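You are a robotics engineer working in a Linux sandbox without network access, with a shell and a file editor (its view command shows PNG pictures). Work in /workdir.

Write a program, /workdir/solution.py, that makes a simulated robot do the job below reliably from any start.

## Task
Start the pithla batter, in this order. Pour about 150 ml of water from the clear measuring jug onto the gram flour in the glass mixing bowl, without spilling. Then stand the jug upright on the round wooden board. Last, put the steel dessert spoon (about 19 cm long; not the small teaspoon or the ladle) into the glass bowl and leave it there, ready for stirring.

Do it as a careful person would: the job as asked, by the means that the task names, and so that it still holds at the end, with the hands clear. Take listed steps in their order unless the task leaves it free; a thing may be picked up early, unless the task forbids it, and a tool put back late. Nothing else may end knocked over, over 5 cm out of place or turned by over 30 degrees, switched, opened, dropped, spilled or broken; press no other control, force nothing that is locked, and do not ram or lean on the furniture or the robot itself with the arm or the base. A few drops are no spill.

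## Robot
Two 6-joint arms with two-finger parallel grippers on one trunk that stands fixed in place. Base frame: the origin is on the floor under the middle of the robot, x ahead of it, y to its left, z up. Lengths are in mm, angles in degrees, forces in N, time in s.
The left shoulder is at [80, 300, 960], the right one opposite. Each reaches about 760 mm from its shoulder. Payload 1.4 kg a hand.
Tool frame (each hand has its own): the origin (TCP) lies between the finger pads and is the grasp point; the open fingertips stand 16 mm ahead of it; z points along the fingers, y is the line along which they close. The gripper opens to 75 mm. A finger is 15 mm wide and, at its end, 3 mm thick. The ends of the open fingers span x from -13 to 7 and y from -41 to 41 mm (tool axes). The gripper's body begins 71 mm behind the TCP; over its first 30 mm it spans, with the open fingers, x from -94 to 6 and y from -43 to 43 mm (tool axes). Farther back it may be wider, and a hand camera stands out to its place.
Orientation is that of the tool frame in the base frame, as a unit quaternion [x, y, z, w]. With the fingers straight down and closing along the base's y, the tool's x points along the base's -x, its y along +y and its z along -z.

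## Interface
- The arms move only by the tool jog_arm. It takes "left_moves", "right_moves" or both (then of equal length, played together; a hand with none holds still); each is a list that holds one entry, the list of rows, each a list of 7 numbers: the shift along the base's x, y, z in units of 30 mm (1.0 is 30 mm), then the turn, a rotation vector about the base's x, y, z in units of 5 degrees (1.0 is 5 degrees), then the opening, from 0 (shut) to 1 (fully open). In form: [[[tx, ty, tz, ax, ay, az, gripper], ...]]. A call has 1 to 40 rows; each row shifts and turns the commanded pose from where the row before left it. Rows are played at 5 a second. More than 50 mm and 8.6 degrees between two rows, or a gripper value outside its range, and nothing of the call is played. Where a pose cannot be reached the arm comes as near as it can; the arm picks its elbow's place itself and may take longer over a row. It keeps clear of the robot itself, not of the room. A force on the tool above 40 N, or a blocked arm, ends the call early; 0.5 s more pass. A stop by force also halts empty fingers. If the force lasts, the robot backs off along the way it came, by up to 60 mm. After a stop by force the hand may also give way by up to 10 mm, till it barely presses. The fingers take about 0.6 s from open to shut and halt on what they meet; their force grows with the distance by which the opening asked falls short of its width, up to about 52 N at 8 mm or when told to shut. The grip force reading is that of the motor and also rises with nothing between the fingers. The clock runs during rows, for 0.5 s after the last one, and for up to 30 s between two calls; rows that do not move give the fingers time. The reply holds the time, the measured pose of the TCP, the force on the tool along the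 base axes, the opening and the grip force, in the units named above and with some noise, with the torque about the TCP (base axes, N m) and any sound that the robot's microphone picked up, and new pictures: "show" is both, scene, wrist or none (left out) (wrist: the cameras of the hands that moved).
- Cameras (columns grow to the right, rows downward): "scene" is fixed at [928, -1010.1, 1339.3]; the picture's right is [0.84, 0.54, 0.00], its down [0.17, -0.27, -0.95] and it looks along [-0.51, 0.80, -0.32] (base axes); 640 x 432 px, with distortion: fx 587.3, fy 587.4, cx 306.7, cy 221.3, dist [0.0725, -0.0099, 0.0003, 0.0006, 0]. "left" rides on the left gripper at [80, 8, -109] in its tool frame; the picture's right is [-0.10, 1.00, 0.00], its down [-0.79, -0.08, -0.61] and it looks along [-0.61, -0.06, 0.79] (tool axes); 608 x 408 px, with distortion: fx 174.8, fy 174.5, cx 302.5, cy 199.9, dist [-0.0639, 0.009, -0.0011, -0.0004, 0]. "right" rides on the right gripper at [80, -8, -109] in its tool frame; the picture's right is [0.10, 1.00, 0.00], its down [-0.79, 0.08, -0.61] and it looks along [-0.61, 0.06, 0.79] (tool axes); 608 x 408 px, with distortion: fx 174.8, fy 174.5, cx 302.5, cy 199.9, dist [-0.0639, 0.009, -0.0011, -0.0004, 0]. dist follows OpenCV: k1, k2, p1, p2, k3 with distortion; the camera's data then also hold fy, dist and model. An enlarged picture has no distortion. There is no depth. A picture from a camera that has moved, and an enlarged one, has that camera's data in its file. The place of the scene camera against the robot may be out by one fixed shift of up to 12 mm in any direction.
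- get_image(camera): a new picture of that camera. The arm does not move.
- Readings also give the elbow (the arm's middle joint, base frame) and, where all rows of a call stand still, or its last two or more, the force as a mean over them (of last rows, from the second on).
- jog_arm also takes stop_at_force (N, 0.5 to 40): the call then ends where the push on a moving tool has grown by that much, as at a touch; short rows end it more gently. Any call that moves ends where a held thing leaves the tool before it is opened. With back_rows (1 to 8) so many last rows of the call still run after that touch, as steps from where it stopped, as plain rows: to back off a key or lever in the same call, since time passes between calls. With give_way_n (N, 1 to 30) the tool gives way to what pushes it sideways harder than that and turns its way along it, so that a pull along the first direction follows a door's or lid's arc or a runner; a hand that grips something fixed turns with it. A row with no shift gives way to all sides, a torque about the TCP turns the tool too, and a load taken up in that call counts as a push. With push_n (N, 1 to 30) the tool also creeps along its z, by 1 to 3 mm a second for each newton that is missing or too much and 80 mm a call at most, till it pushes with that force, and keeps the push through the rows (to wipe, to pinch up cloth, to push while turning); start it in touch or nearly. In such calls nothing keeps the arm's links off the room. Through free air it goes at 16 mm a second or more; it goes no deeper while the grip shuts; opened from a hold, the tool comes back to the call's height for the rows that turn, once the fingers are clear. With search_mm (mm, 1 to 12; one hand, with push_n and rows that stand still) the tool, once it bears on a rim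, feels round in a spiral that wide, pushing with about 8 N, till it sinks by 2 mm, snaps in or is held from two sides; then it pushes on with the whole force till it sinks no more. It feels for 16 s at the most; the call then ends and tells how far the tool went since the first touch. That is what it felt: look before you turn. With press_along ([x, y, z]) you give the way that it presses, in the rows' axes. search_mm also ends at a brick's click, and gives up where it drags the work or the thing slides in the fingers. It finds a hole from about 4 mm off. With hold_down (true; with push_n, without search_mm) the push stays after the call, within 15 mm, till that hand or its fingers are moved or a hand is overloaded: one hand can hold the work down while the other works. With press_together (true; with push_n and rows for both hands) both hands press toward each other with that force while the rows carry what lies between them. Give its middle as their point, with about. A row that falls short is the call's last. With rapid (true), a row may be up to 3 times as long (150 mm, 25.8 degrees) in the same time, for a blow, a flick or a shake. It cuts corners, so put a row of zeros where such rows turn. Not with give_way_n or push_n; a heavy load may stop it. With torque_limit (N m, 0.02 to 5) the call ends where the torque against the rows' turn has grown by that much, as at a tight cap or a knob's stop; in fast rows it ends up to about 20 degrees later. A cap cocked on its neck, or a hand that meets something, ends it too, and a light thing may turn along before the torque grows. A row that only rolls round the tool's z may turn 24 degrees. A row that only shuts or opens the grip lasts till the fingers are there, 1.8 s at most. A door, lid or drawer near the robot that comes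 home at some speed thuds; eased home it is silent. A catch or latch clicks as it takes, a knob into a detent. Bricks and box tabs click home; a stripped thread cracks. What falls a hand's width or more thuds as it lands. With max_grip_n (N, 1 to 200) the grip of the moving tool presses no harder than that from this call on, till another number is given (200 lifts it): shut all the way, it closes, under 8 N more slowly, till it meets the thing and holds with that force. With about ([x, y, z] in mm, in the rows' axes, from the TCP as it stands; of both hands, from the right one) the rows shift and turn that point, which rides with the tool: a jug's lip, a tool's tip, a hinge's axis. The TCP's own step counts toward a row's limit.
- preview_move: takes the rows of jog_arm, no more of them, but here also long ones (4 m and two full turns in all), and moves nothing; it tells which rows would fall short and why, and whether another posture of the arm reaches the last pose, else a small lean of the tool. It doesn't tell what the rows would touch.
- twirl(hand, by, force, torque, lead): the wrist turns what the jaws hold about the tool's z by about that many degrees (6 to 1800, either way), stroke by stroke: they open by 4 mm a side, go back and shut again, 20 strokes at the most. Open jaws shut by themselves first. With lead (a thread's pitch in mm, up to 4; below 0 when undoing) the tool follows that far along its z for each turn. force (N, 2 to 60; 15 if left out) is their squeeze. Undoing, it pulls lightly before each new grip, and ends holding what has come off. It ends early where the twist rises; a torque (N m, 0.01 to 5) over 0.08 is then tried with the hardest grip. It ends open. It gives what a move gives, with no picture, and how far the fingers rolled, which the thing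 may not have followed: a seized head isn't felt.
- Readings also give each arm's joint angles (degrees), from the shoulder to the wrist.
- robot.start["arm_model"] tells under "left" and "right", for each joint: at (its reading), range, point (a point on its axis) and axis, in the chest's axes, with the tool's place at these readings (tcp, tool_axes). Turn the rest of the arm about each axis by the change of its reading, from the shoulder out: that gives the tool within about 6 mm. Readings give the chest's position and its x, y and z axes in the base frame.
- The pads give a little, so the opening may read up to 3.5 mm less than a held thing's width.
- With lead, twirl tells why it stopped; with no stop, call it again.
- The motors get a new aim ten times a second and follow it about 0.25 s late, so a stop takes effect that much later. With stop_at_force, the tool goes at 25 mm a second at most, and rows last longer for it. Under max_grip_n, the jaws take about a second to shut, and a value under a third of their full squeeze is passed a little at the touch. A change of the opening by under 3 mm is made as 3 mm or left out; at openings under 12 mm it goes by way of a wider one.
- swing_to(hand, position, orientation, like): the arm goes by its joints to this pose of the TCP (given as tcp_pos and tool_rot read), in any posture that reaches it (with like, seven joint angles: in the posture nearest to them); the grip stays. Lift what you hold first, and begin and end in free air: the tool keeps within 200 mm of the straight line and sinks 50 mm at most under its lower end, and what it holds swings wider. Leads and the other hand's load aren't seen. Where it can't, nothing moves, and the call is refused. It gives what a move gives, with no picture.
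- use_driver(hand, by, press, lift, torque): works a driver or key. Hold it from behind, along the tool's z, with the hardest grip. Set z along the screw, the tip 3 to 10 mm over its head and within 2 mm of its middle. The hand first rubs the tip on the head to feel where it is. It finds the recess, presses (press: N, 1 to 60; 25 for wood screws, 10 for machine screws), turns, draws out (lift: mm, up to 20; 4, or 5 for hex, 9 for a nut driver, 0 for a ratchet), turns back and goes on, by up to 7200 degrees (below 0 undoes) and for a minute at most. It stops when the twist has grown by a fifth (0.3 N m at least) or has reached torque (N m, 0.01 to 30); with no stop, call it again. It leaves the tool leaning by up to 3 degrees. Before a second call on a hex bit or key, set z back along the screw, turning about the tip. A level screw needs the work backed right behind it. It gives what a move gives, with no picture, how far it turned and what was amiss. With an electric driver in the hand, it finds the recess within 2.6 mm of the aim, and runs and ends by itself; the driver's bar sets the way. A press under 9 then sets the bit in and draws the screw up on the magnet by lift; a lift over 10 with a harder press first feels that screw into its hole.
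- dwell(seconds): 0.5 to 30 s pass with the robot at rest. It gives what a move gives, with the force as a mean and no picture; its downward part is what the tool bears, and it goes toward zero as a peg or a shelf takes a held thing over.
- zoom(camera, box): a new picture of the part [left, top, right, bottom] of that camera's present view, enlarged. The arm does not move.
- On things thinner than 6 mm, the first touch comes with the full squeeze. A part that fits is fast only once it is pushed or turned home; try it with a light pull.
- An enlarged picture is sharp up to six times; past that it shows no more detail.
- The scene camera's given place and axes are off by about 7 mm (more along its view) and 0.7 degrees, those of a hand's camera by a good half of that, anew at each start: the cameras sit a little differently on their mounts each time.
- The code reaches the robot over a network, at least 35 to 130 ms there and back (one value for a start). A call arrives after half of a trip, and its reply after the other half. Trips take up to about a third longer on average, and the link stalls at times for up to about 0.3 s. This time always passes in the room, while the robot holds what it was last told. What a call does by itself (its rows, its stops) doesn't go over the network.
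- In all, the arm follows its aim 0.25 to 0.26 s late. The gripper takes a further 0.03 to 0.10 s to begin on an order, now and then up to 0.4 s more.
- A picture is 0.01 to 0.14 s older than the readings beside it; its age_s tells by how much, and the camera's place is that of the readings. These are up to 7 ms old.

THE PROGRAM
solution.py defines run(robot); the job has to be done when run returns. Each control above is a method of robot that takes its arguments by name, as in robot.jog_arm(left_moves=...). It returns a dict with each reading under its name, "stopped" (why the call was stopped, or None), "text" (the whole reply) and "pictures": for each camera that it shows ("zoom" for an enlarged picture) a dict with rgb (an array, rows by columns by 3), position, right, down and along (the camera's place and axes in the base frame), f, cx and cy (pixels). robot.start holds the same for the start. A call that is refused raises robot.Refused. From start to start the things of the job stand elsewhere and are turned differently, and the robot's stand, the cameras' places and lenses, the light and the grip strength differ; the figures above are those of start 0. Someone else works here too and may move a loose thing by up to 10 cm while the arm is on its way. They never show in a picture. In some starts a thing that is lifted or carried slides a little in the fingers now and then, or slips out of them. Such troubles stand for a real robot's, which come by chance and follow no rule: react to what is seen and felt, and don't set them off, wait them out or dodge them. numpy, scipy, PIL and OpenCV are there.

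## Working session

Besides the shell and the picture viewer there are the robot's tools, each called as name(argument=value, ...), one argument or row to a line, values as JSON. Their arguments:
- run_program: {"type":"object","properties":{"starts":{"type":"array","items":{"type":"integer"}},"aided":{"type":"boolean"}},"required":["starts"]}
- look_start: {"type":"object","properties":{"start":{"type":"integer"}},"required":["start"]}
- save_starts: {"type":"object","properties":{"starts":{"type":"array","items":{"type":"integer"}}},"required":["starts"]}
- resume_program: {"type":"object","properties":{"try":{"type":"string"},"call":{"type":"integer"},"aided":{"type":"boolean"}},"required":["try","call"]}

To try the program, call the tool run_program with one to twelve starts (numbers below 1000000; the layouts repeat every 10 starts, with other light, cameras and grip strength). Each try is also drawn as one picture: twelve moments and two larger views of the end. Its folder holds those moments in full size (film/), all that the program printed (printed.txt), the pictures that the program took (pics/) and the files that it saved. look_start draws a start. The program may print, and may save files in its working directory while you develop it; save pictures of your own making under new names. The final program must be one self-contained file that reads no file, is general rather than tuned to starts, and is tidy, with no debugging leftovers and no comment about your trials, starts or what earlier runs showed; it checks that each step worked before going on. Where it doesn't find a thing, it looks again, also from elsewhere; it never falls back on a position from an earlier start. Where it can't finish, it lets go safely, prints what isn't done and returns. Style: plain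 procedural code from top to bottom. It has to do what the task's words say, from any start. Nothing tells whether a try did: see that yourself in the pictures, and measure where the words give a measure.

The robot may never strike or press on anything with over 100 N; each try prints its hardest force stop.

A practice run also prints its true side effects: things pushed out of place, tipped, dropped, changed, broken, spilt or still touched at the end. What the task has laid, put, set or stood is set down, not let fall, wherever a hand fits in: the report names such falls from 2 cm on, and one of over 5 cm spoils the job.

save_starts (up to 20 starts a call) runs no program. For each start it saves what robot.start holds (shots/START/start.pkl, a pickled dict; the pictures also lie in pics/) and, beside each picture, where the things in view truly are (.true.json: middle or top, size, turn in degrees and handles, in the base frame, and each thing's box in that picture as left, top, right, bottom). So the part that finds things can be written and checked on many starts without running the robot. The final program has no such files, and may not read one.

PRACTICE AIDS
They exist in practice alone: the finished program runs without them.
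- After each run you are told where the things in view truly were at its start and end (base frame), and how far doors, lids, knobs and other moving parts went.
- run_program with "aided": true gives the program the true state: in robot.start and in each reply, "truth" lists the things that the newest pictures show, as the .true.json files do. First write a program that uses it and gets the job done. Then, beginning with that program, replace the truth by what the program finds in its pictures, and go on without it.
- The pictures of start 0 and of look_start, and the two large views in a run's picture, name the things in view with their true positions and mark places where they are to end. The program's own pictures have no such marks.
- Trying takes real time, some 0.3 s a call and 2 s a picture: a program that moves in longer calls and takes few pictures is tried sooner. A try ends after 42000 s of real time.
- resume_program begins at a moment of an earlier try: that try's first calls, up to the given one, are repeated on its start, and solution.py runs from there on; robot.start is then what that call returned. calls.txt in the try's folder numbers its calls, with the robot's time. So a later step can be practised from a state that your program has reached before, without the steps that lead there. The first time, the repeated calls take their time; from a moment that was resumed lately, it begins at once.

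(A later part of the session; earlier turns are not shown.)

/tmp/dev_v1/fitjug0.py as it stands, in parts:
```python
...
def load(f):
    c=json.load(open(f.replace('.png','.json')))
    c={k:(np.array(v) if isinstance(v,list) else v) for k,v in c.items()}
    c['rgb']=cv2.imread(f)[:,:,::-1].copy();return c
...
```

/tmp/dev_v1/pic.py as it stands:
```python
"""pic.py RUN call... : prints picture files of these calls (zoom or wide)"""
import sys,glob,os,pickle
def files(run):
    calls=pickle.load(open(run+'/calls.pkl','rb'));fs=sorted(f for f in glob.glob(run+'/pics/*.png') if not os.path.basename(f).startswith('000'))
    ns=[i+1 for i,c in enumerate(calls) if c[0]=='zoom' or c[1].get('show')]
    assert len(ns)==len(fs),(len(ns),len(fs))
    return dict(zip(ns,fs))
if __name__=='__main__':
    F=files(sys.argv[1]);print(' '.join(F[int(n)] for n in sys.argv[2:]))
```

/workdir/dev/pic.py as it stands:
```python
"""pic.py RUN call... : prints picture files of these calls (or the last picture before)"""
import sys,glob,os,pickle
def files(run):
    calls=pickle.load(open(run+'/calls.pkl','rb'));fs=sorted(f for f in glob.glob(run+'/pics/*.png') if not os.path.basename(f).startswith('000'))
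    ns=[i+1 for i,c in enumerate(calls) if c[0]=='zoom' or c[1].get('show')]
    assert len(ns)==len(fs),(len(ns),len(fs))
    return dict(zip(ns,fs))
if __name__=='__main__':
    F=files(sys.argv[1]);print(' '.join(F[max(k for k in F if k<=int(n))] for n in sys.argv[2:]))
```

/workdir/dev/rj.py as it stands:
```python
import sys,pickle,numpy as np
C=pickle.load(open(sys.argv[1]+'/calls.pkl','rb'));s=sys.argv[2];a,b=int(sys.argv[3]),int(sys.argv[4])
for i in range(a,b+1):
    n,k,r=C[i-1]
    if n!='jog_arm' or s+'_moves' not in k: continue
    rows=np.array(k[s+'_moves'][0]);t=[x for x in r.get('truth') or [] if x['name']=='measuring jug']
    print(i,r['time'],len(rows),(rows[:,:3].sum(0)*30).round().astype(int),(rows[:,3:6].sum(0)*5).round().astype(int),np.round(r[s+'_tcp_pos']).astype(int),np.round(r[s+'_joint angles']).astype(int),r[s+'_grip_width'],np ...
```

View /workdir/pics/f43.png

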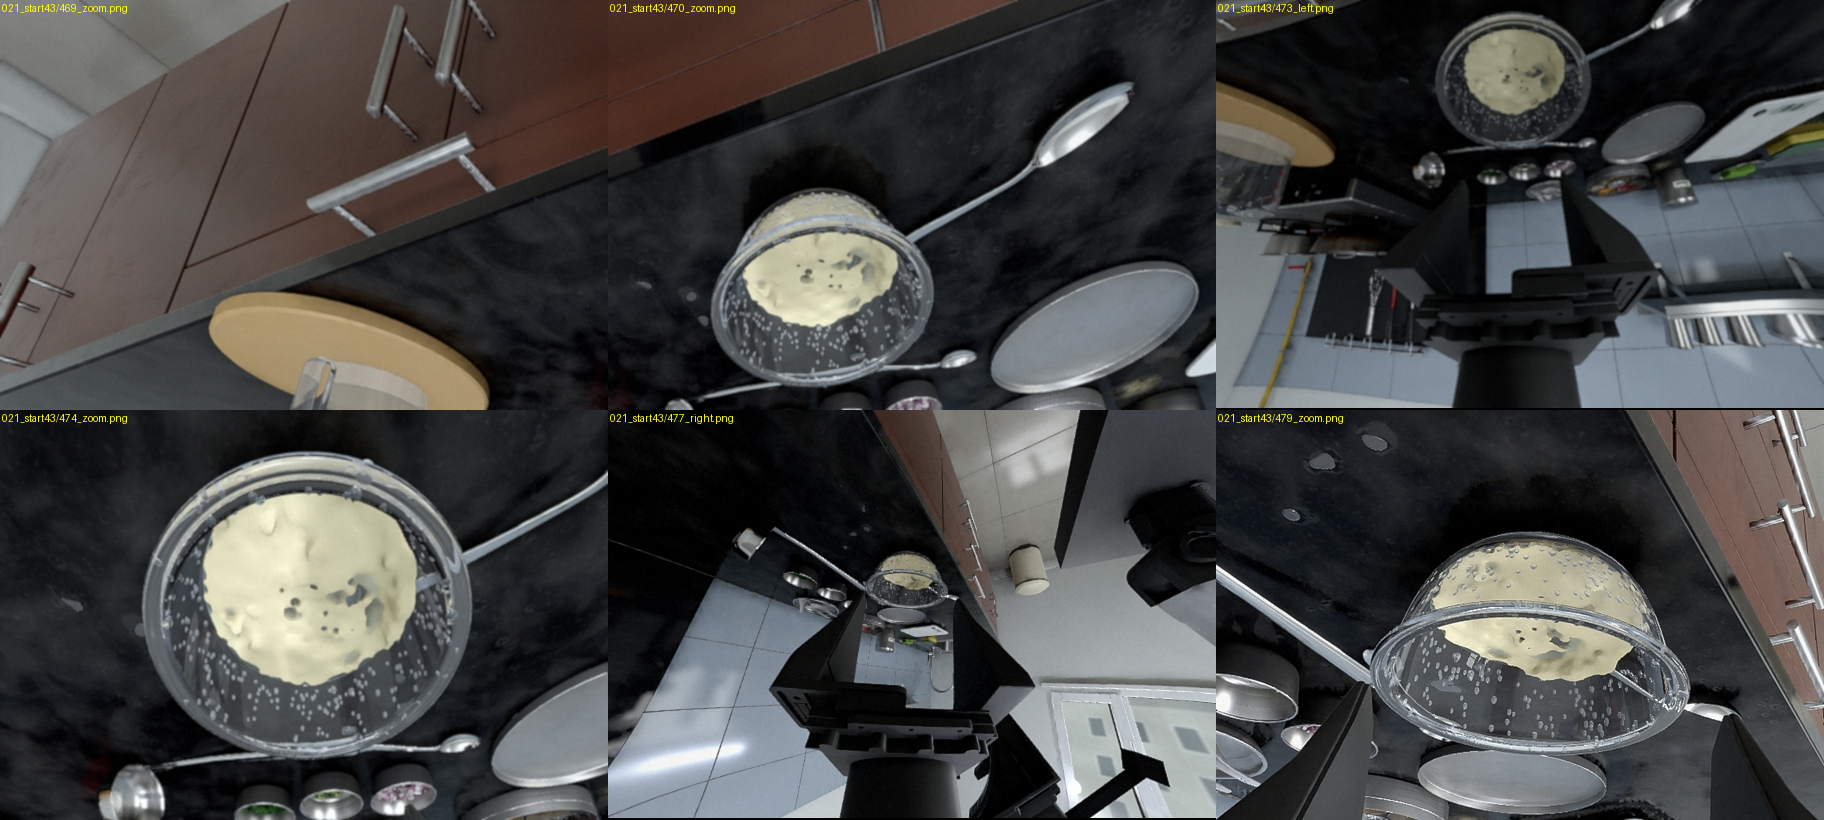

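View /workdir/pics/f44.png

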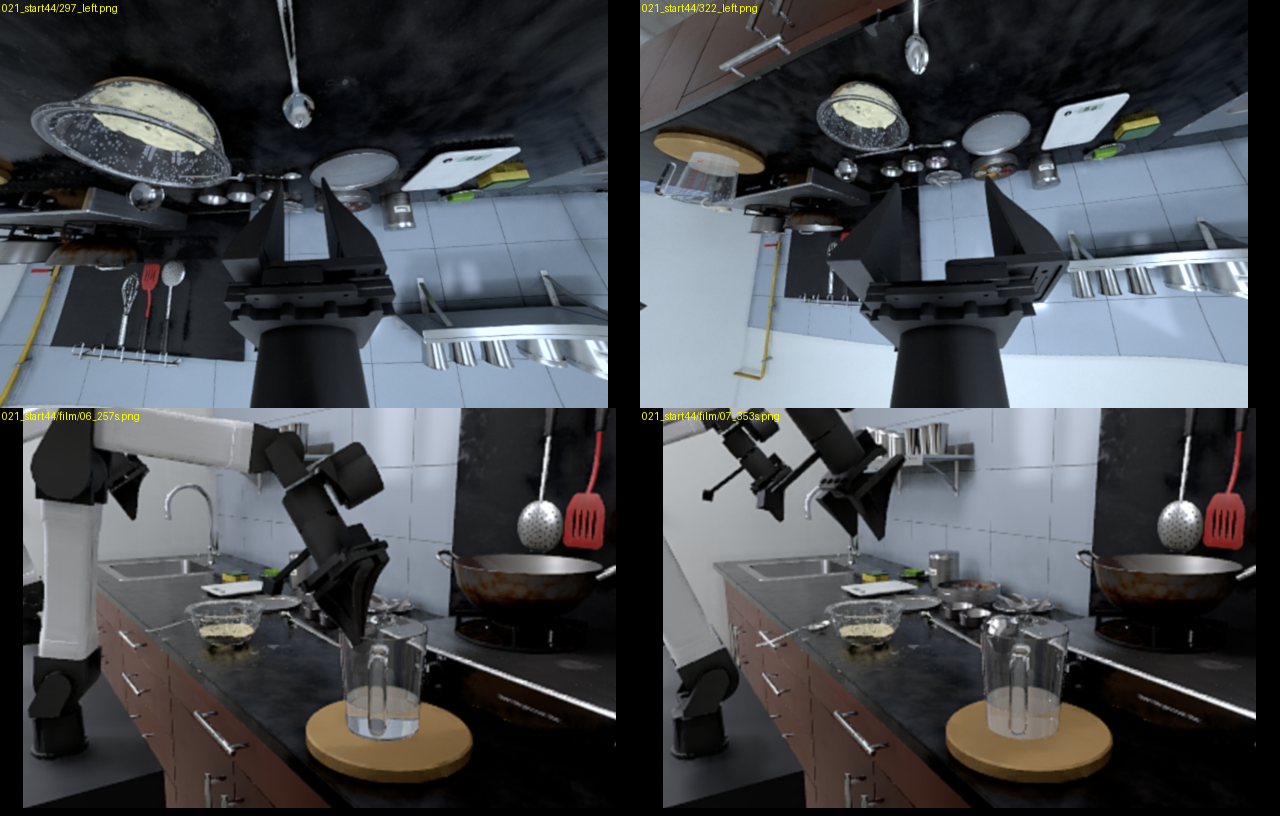

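```bash
cd /workdir
cat > dev/lad.py <<'EOF'
import sys,pickle,glob,numpy as np
for run in sorted(sum((glob.glob('/workdir/runs/'+a) for a in sys.argv[1:]),[])):
    C=pickle.load(open(run+'/calls.pkl','rb'));last={};out=[];gf=[]
    for i,(n,k,r) in enumerate(C,1):
        for s in('left','right'):
            if n=='jog_arm' and 2<r[s+'_grip_width']<9: gf.append(r[s+'_gripper_force'])
        for t in r.get('truth') or []:
            if t['name'] in('ladle','glass mixing bowl','teaspoon'):
                v=np.array([*t['centre'],t['yaw']])
                if t['name'] in last and np.abs(v-last[t['name']]).max()>1.5: out.append('%d %s %s'%(i,t['name'][:5],(v-last[t['name']]).astype(int).tolist()))
                last[t['name']]=v
    print(run[-11:],'grip %.0f'%np.median(gf),out[:6])
EOF
python3 dev/lad.py '013*' '017*' '021*'; python3 - <<'EOF'
import pickle
C=pickle.load(open('/workdir/runs/021_start42/calls.pkl','rb'))
for c in C:
    t=[t for t in c[2].get('truth') or [] if t['name']=='ladle']
    if t: print(t[0]);break
EOF
python3 dev/rj.py runs/021_start42 right 95 104 | cut -c1-150;python3 dev/rj.py runs/021_start42 right 125 143 | cut -c1-150 | grep -v "\[0 0 0\] \[0 0 0\]"
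```

```text
/013_start1 grip 51 []
/013_start2 grip 57 []
/013_start4 grip 51 ['259 glass [-1, -1, 0, -4]', '260 glass [-5, 3, 2, -11]', '262 glass [1, -1, -2, 4]', '275 glass [-1, 0, 0, -4]', '276 glass [-5, 3, 3, -11]', '278 glass [0, -2, -3, 4]']
/013_start5 grip 60 []
/013_start6 grip 53 ['254 glass [-1, 0, 1, -2]']
017_start30 grip 52 []
017_start31 grip 51 []
017_start32 grip 57 []
017_start33 grip 59 []
017_start34 grip 51 []
017_start35 grip 60 ['231 ladle [26, 11, -4, 0]']
017_start36 grip 53 []
017_start39 grip 54 []
017_start58 grip 53 ['56 glass [-1, 2, 1, -2]', '375 glass [1, 2, 2, 2]', '376 glass [0, -2, -2, 1]']
021_start40 grip 52 ['296 glass [-1, 3, 0, 0]']
021_start41 grip 51 []
021_start42 grip 57 ['219 ladle [4, -2, -1, 6]', '220 ladle [28, 6, -7, 0]']
021_start43 grip 59 []
021_start44 grip 51 []
021_start45 grip 60 ['375 glass [1, 0, -2, 0]']
021_start46 grip 53 []
021_start49 grip 54 []
021_start58 grip 53 ['203 glass [0, 1, 2, 0]', '204 glass [0, -1, -2, 0]']
{'name': 'ladle', 'centre': [657.0, 100.0, 894.0], 'size': [309.0, 82.0, 87.0], 'yaw': -86.0, 'tilt': 0, 'foot_top_z': [850.0, 937.0], 'handles': [[654.0, 156.0, 867.0]]}
98 108.1 18 [103 194  23] [-29 -19  25] [ 590    1 1063] [ 40  44   0  48  28 132  -2] 6.2 [-2 -2 -5] ([603.0, 29.0, 1013.0], 33) []
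99 109.7 5 [-21  16  15] [-5 -7 -6] [ 574   21 1088] [ 45  45   0  50  18 145  -9] 5.9 [ 1  0 -4] ([595.0, 41.0, 1041.0], 42) []
100 111.2 4 [-19  13 -15] [-3 -1 -1] [ 559   35 1071] [ 48  44   0  57   8 150 -14] 5.9 [-5 -6 -6] ([581.0, 51.0, 1024.0], 46) []
101 112.4 3 [-13  11  -2] [-3 -2  0] [ 548   47 1068] [ 50  44   0  63  -4 152 -22] 5.9 [ 4  6 -4] ([571.0, 58.0, 1021.0], 50) []
102 113.2 1 [0 0 0] [0 0 0] [ 548   47 1068] [ 50  44   0  63  -4 152 -22] 5.9 [ 4  4 -5] ([571.0, 58.0, 1021.0], 50) []
104 115.0 2 [-3 -4  1] [-1  3  0] [ 543   43 1068] [ 50  44   0  59   7 152 -18] 5.9 [ -8 -11  -9] ([564.0, 55.0, 1020.0], 49) []
126 137.8 11 [ 50 -56  -6] [16 18  0] [ 575    1 1072] [ 42  50   0  35  42 139   2] 5.9 [ 5  6 -2] ([587.0, 29.0, 1019.0], 34) []
127 142.0 18 [ -97 -198  -14] [ 30  16 -25] [ 472 -198 1066] [ 22  14   0  74  60 121  40] 5.9 [ 5  3 -2] ([489.0, -154.0, 1021.0], 2) []
139 156.1 18 [109 199  13] [-28 -17  30] [ 584   -2 1064] [ 40  47   0  40  38 131  -1] 5.1 [ 2  2 -3] ([598.0, 27.0, 1012.0], 32) []
140 158.1 6 [-20  23  12] [-7 -8 -3] [ 570   25 1082] [ 46  46   0  47  23 144 -10] 5.1 [7 7 0] ([592.0, 44.0, 1032.0], 44) []
141 159.5 4 [-21  16 -11] [-4 -3 -1] [ 551   43 1061] [ 49  45   0  57  11 149 -16] 5.1 [ 0  0 -5] ([575.0, 57.0, 1011.0], 49) []
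142 160.7 3 [-14  12   6] [-4 -4  0] [ 540   54 1070] [ 52  44   0  64  -7 154 -29] 5.1 [ 0 -3 -6] ([567.0, 62.0, 1023.0], 56) []
```

```bash
cd /workdir && python3 dev/pic.py runs/021_start42 102 143 222; ls runs/021_start42/film; cat > dev/slides.py <<'EOF'
import sys,pickle,glob,numpy as np
for run in sorted(sum((glob.glob('/workdir/runs/'+a) for a in sys.argv[1:]),[])):
    C=pickle.load(open(run+'/calls.pkl','rb'));w={};t0={};out='';op={'left':1,'right':1}
    for i,(n,k,r) in enumerate(C,1):
        if n!='jog_arm': continue
        for s in('left','right'):
            if s+'_moves' not in k: continue
            rows=np.array(k[s+'_moves'][0]);g=r[s+'_grip_width']
            if rows[-1,6]==0 and op[s]>0: t0[s]=r['time'];w[s]=g;out+=' |%s%.1f'%('J' if r[s+'_tcp_pos'][2]>930 else 'S',g)
            elif rows[-1,6]==0 and w[s]-g>0.18:
                out+=' %.1f@%.0fs(%d,%.0f°)'%(g,r['time']-t0[s],len(rows),np.linalg.norm(rows[:,3:6].sum(0))*5);w[s]=g
            if rows[-1,6]>0 and op[s]==0: out+=' [%.0fs]'%(r['time']-t0[s])
            op[s]=rows[-1,6]
    print(run[-11:],out)
EOF
python3 dev/slides.py '01[1237]*' '021*'
```

```text
runs/021_start42/pics/121_right.png runs/021_start42/pics/168_right.png runs/021_start42/pics/255_right.png
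00_0s.png
01_22s.png
02_47s.png
03_80s.png
04_104s.png
05_129s.png
06_165s.png
07_210s.png
08_264s.png
09_363s.png
10_449s.png
11_540s.png
/011_start0  |J5.7 [31s] |J5.4 5.1@15s(21,39°) [73s] |S6.2 [24s]
/011_start2  |J6.0 5.3@13s(27,92°) [33s] |J5.5 5.0@16s(5,10°) 4.3@18s(4,5°) 3.8@42s(11,29°) 2.6@46s(14,36°) 2.4@73s(15,7°) [114s] |S9.1 [25s]
/011_start3  |J5.2 [29s] |J5.6 5.2@37s(11,26°) [103s] |J4.9 [34s] |S6.6 [27s]
/012_start1  |J5.2 4.6@6s(8,5°) 4.1@16s(5,10°) 3.8@19s(3,6°) 3.6@20s(1,0°) 2.8@90s(9,30°) [106s] |J5.7 5.0@2s(6,1°) [31s]
/012_start4  |J5.7 5.3@27s(1,0°) [31s] |J5.7 5.3@2s(6,1°) 4.9@12s(7,1°) [24s] |J5.3 4.9@28s(3,2°) 4.6@29s(3,2°) 4.2@41s(11,23°) 3.4@54s(19,58°) 3.0@62s(3,6°) 2.3@85s(18,57°) [112s] |S6.1 [24s]
/012_start5  |J5.6 5.2@5s(7,5°) [32s] |J5.6 [109s] |J5.2 [32s] |S1.4 [2s]
/012_start6  |J5.4 [35s] |J5.8 5.4@17s(4,5°) [104s] |S7.8 7.5@16s(7,1°) 1.4@17s(5,1°) [19s]
/012_start8  |J5.3 [108s] |S7.8 [26s]
/012_start9  |J6.4 6.2@2s(6,1°) [30s] |J5.3 5.0@111s(1,1°) [123s] |S7.3 7.0@2s(6,0°) [32s]
/013_start1  |J6.6 5.6@2s(6,1°) 4.9@45s(11,29°) 4.3@62s(12,34°) [121s] |J7.4 6.6@13s(25,72°) [34s]
/013_start2  |J7.4 7.2@2s(6,1°) 6.7@13s(30,104°) 6.5@25s(2,1°) [37s] |J7.9 0.0@6s(7,4°) [7s] |J8.9 7.2@5s(7,6°) 7.0@8s(4,0°) 6.7@54s(21,38°) 5.5@84s(1,0°) 4.8@110s(1,1°) [133s] |S7.2 7.0@23s(1,0°) [27s]
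/013_start4  |J7.2 6.5@2s(6,0°) [34s] |J6.8 5.7@2s(5,1°) 5.3@12s(4,0°) 4.6@20s(21,65°) [131s] |S10.6 10.3@2s(5,2°) [24s] |S5.3 [26s]
/013_start5  |J8.0 7.0@2s(6,0°) 6.6@11s(16,55°) [33s] |J7.0 6.6@2s(6,0°) 6.3@88s(13,38°) [125s] |J7.0 6.6@2s(6,0°) [36s] |S5.2 [25s]
/013_start6  |J6.5 [31s] |J7.1 6.8@35s(1,0°) [125s] |S7.8 7.5@2s(7,1°) [30s]
017_start30  |J7.2 7.0@14s(35,121°) [34s] |J6.0 3.4@2s(5,1°) 3.1@2s(1,0°) 0.0@5s(7,8°) [7s] |J6.7 6.5@28s(5,10°) [38s] |J6.7 5.8@19s(20,65°) 5.5@72s(1,0°) 5.0@91s(19,63°) 4.6@105s(18,61°) [170s] |S8.4 0.0@4s(7,2°) [6s] |S8.2 [25s]
017_start31  |J7.1 6.9@24s(4,5°) 6.7@74s(1,1°) [124s] |J7.4 7.1@30s(1,0°) [34s] |S6.3 [26s]
017_start32  |J6.4 6.2@2s(6,1°) [41s] |J6.1 5.9@9s(1,0°) 5.0@25s(4,4°) 4.5@29s(2,4°) 4.2@31s(1,2°) 3.4@70s(18,43°) 2.9@73s(4,6°) 2.7@74s(3,5°) [137s] |J7.4 7.2@2s(6,1°) 7.0@22s(6,11°) [89s] |S5.9 [35s]
017_start33  |J6.7 [34s] |J5.8 [119s] |J6.7 [32s] |S5.8 5.6@2s(6,0°) 1.4@20s(1,0°) [24s]
017_start34  |J6.8 [32s] |J7.2 6.8@10s(4,0°) 6.4@23s(7,12°) 6.0@57s(21,67°) 5.2@72s(23,68°) 3.6@105s(20,66°) 3.2@116s(7,23°) [137s] |J7.2 0.0@6s(7,5°) [7s]
017_start35  |J8.0 6.8@2s(6,0°) 6.5@5s(7,3°) 5.7@10s(17,56°) [29s] |J6.8 6.1@2s(6,0°) 4.9@20s(6,12°) 4.6@68s(4,7°) [123s] |J6.8 6.5@2s(5,1°) 0.0@6s(7,5°) [7s] |J7.6 6.8@22s(7,2°) [37s] |S5.3 1.9@19s(1,0°) [25s]
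017_start36  |J6.8 6.6@2s(6,1°) 6.3@11s(21,72°) 6.1@20s(7,3°) [33s] |J7.1 6.6@21s(16,48°) 5.4@53s(11,28°) 4.8@57s(16,48°) 4.4@136s(18,50°) [145s]
017_start39  |J7.1 3.4@3s(1,0°) 3.1@6s(8,13°) [32s] |J7.1 6.9@2s(6,0°) 6.1@21s(27,77°) 5.9@42s(1,0°) 5.0@56s(27,78°) 4.6@124s(5,9°) 4.4@126s(4,7°) 3.8@155s(27,79°) [192s] |S5.7 0.0@4s(8,2°) [5s] |S6.1 [30s]
017_start58  |J7.0 5.8@2s(6,0°) [50s] |J7.3 5.8@2s(6,0°) 5.5@45s(1,0°) [49s] |J7.3 5.8@2s(6,0°) [124s] |S3.4 1.9@1s(3,3°) [8s] |S6.1 [26s]
021_start40  |J7.8 7.4@2s(6,0°) 7.0@18s(2,1°) 6.6@19s(1,1°) [36s] |J6.6 5.5@20s(23,36°) 4.7@54s(23,36°) 3.9@158s(7,23°) [174s] |S5.9 [29s]
021_start41  |J7.6 6.8@2s(6,0°) 6.6@5s(8,3°) 6.4@8s(4,0°) 6.2@21s(5,9°) 6.0@78s(1,0°) [121s] |J6.4 [32s] |S7.0 6.8@18s(1,0°) [26s]
021_start42  |J7.0 6.6@2s(6,0°) 6.2@14s(8,29°) [34s] |J7.0 6.2@22s(18,43°) 5.9@23s(5,10°) 5.1@70s(18,45°) 4.7@102s(28,65°) [116s] |J7.0 0.0@20s(19,44°) [21s]
021_start43  |J6.3 3.6@2s(5,0°) [35s] |J6.9 6.7@2s(6,0°) 5.7@23s(6,10°) 5.5@25s(4,5°) 5.0@56s(13,35°) 4.3@99s(11,29°) 3.8@116s(13,34°) 3.6@143s(11,29°) 3.4@148s(4,0°) [180s] |J7.1 6.9@21s(26,78°) 5.7@25s(5,9°) 5.3@48s(11,30°) 4.8@54s(25,76°) [88s] |J6.9 6.7@3s(1,0°) 6.2@17s(6,20°) [34s]
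021_start44  |J7.0 6.3@7s(3,5°) [33s] |J7.4 7.0@5s(7,7°) 5.9@20s(5,9°) 5.2@49s(11,25°) 4.4@91s(11,24°) 4.1@108s(17,55°) 3.7@115s(3,5°) 3.3@123s(1,0°) 3.0@137s(17,54°) 2.6@158s(7,11°) [173s] |S5.5 0.0@4s(7,2°) [6s]
021_start45  |J7.1 5.7@2s(6,0°) [31s] |J6.7 5.9@2s(5,0°) 5.7@26s(1,0°) 5.0@55s(13,39°) 4.4@68s(12,36°) 3.4@140s(12,36°) [176s] |J7.3 7.1@8s(3,6°) [37s] |S5.2 [28s]
021_start46  |J7.0 6.7@2s(5,1°) [28s] |J6.4 6.2@11s(7,13°) [26s] |J7.3 7.0@3s(1,0°) 6.7@69s(14,45°) 6.4@136s(11,29°) [173s] |S5.6 [24s]
021_start49  |J6.3 [34s] |J6.3 5.9@11s(4,0°) [125s] |S5.5 [23s]
021_start58  |J7.3 6.1@2s(6,0°) 5.8@22s(23,66°) [134s] |S7.2 [26s]
```

```bash
cd /workdir && grep -E "PICK|WATER|TIPPED|see_jug|spot l bowl" runs/021_start44/log.txt | sed -n '5,16p' | cut -c1-110; grep held runs/021_start44/log.txt | sed -n 4,7p | cut -c1-120
```

```text
 34  35.7 spot l bowl 0.71 0.76 (452,88,858)0 d(-3,-4)0
 44  48.0 spot l bowl 0.70 0.75 (451,88,857)-0 d(-4,-4)0
 71  70.4 spot l bowl 0.62 0.74 (453,89,855)0 d(-2,-3)0
 75  74.7 PICK right a-38 az -38 room 36
 78  78.4 see_jug 0.57 (475,-109,856)-88 d(10,3)-0
 81  81.0 see_jug 0.70 (472,-110,856)-88 d(7,3)0
 97  98.5 WATER 418
 99 100.0 spot l bowl 0.71 0.74 (452,89,858)0 d(-3,-3)0
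111 114.0 spot l bowl 0.71 0.74 (451,89,857)-0 d(-4,-3)0
132 138.9 TIPPED left 418 missing 150 None -> 54.06 b135 [123.9   5.9]
141 146.4 WATER 311
143 147.7 spot l bowl 0.68 0.68 (451,88,857)-0 d(-4,-4)0
 91  93.1 held 0.57 tilt 1.7 (2) read 3.4 w7.0 G r55 a-38 z120 az48 p42 tip [ 466.  -36. 1089.] dc [8. 3. 6.]
 94  95.9 held 0.57 tilt 2.5 (2) read 3.4 w7.0 G r55 a-38 z120 az48 p42 tip [ 466.  -36. 1087.] dc [7. 3. 4.]
 97  98.5 held 0.57 tilt 2.6 (2) read 3.4 w7.0 G r55 a-38 z120 az48 p42 tip [ 466.  -36. 1087.] dc [7. 3. 4.]
105 109.0 held 0.68 tilt 51.3 (51) read 46.1 w5.9 G r56 a-40 z124 az53 p42 tip [ 481.   83. 1006.] dc [ 3.  6. -2.]
```

```bash
cd /workdir; wc -l dev/p*.py; ls runs | tail -15
```

```text
  114 dev/p0_base.py
  259 dev/p1_see.py
  182 dev/p2_arm.py
  221 dev/p3_find.py
  296 dev/p4_jug.py
  156 dev/p5_spoon.py
   46 dev/p6_run.py
    9 dev/pic.py
 1283 total
017_start36
017_start39
017_start58
018_start58
019_start58
020_start36
021_start40
021_start41
021_start42
021_start43
021_start44
021_start45
021_start46
021_start49
021_start58
```

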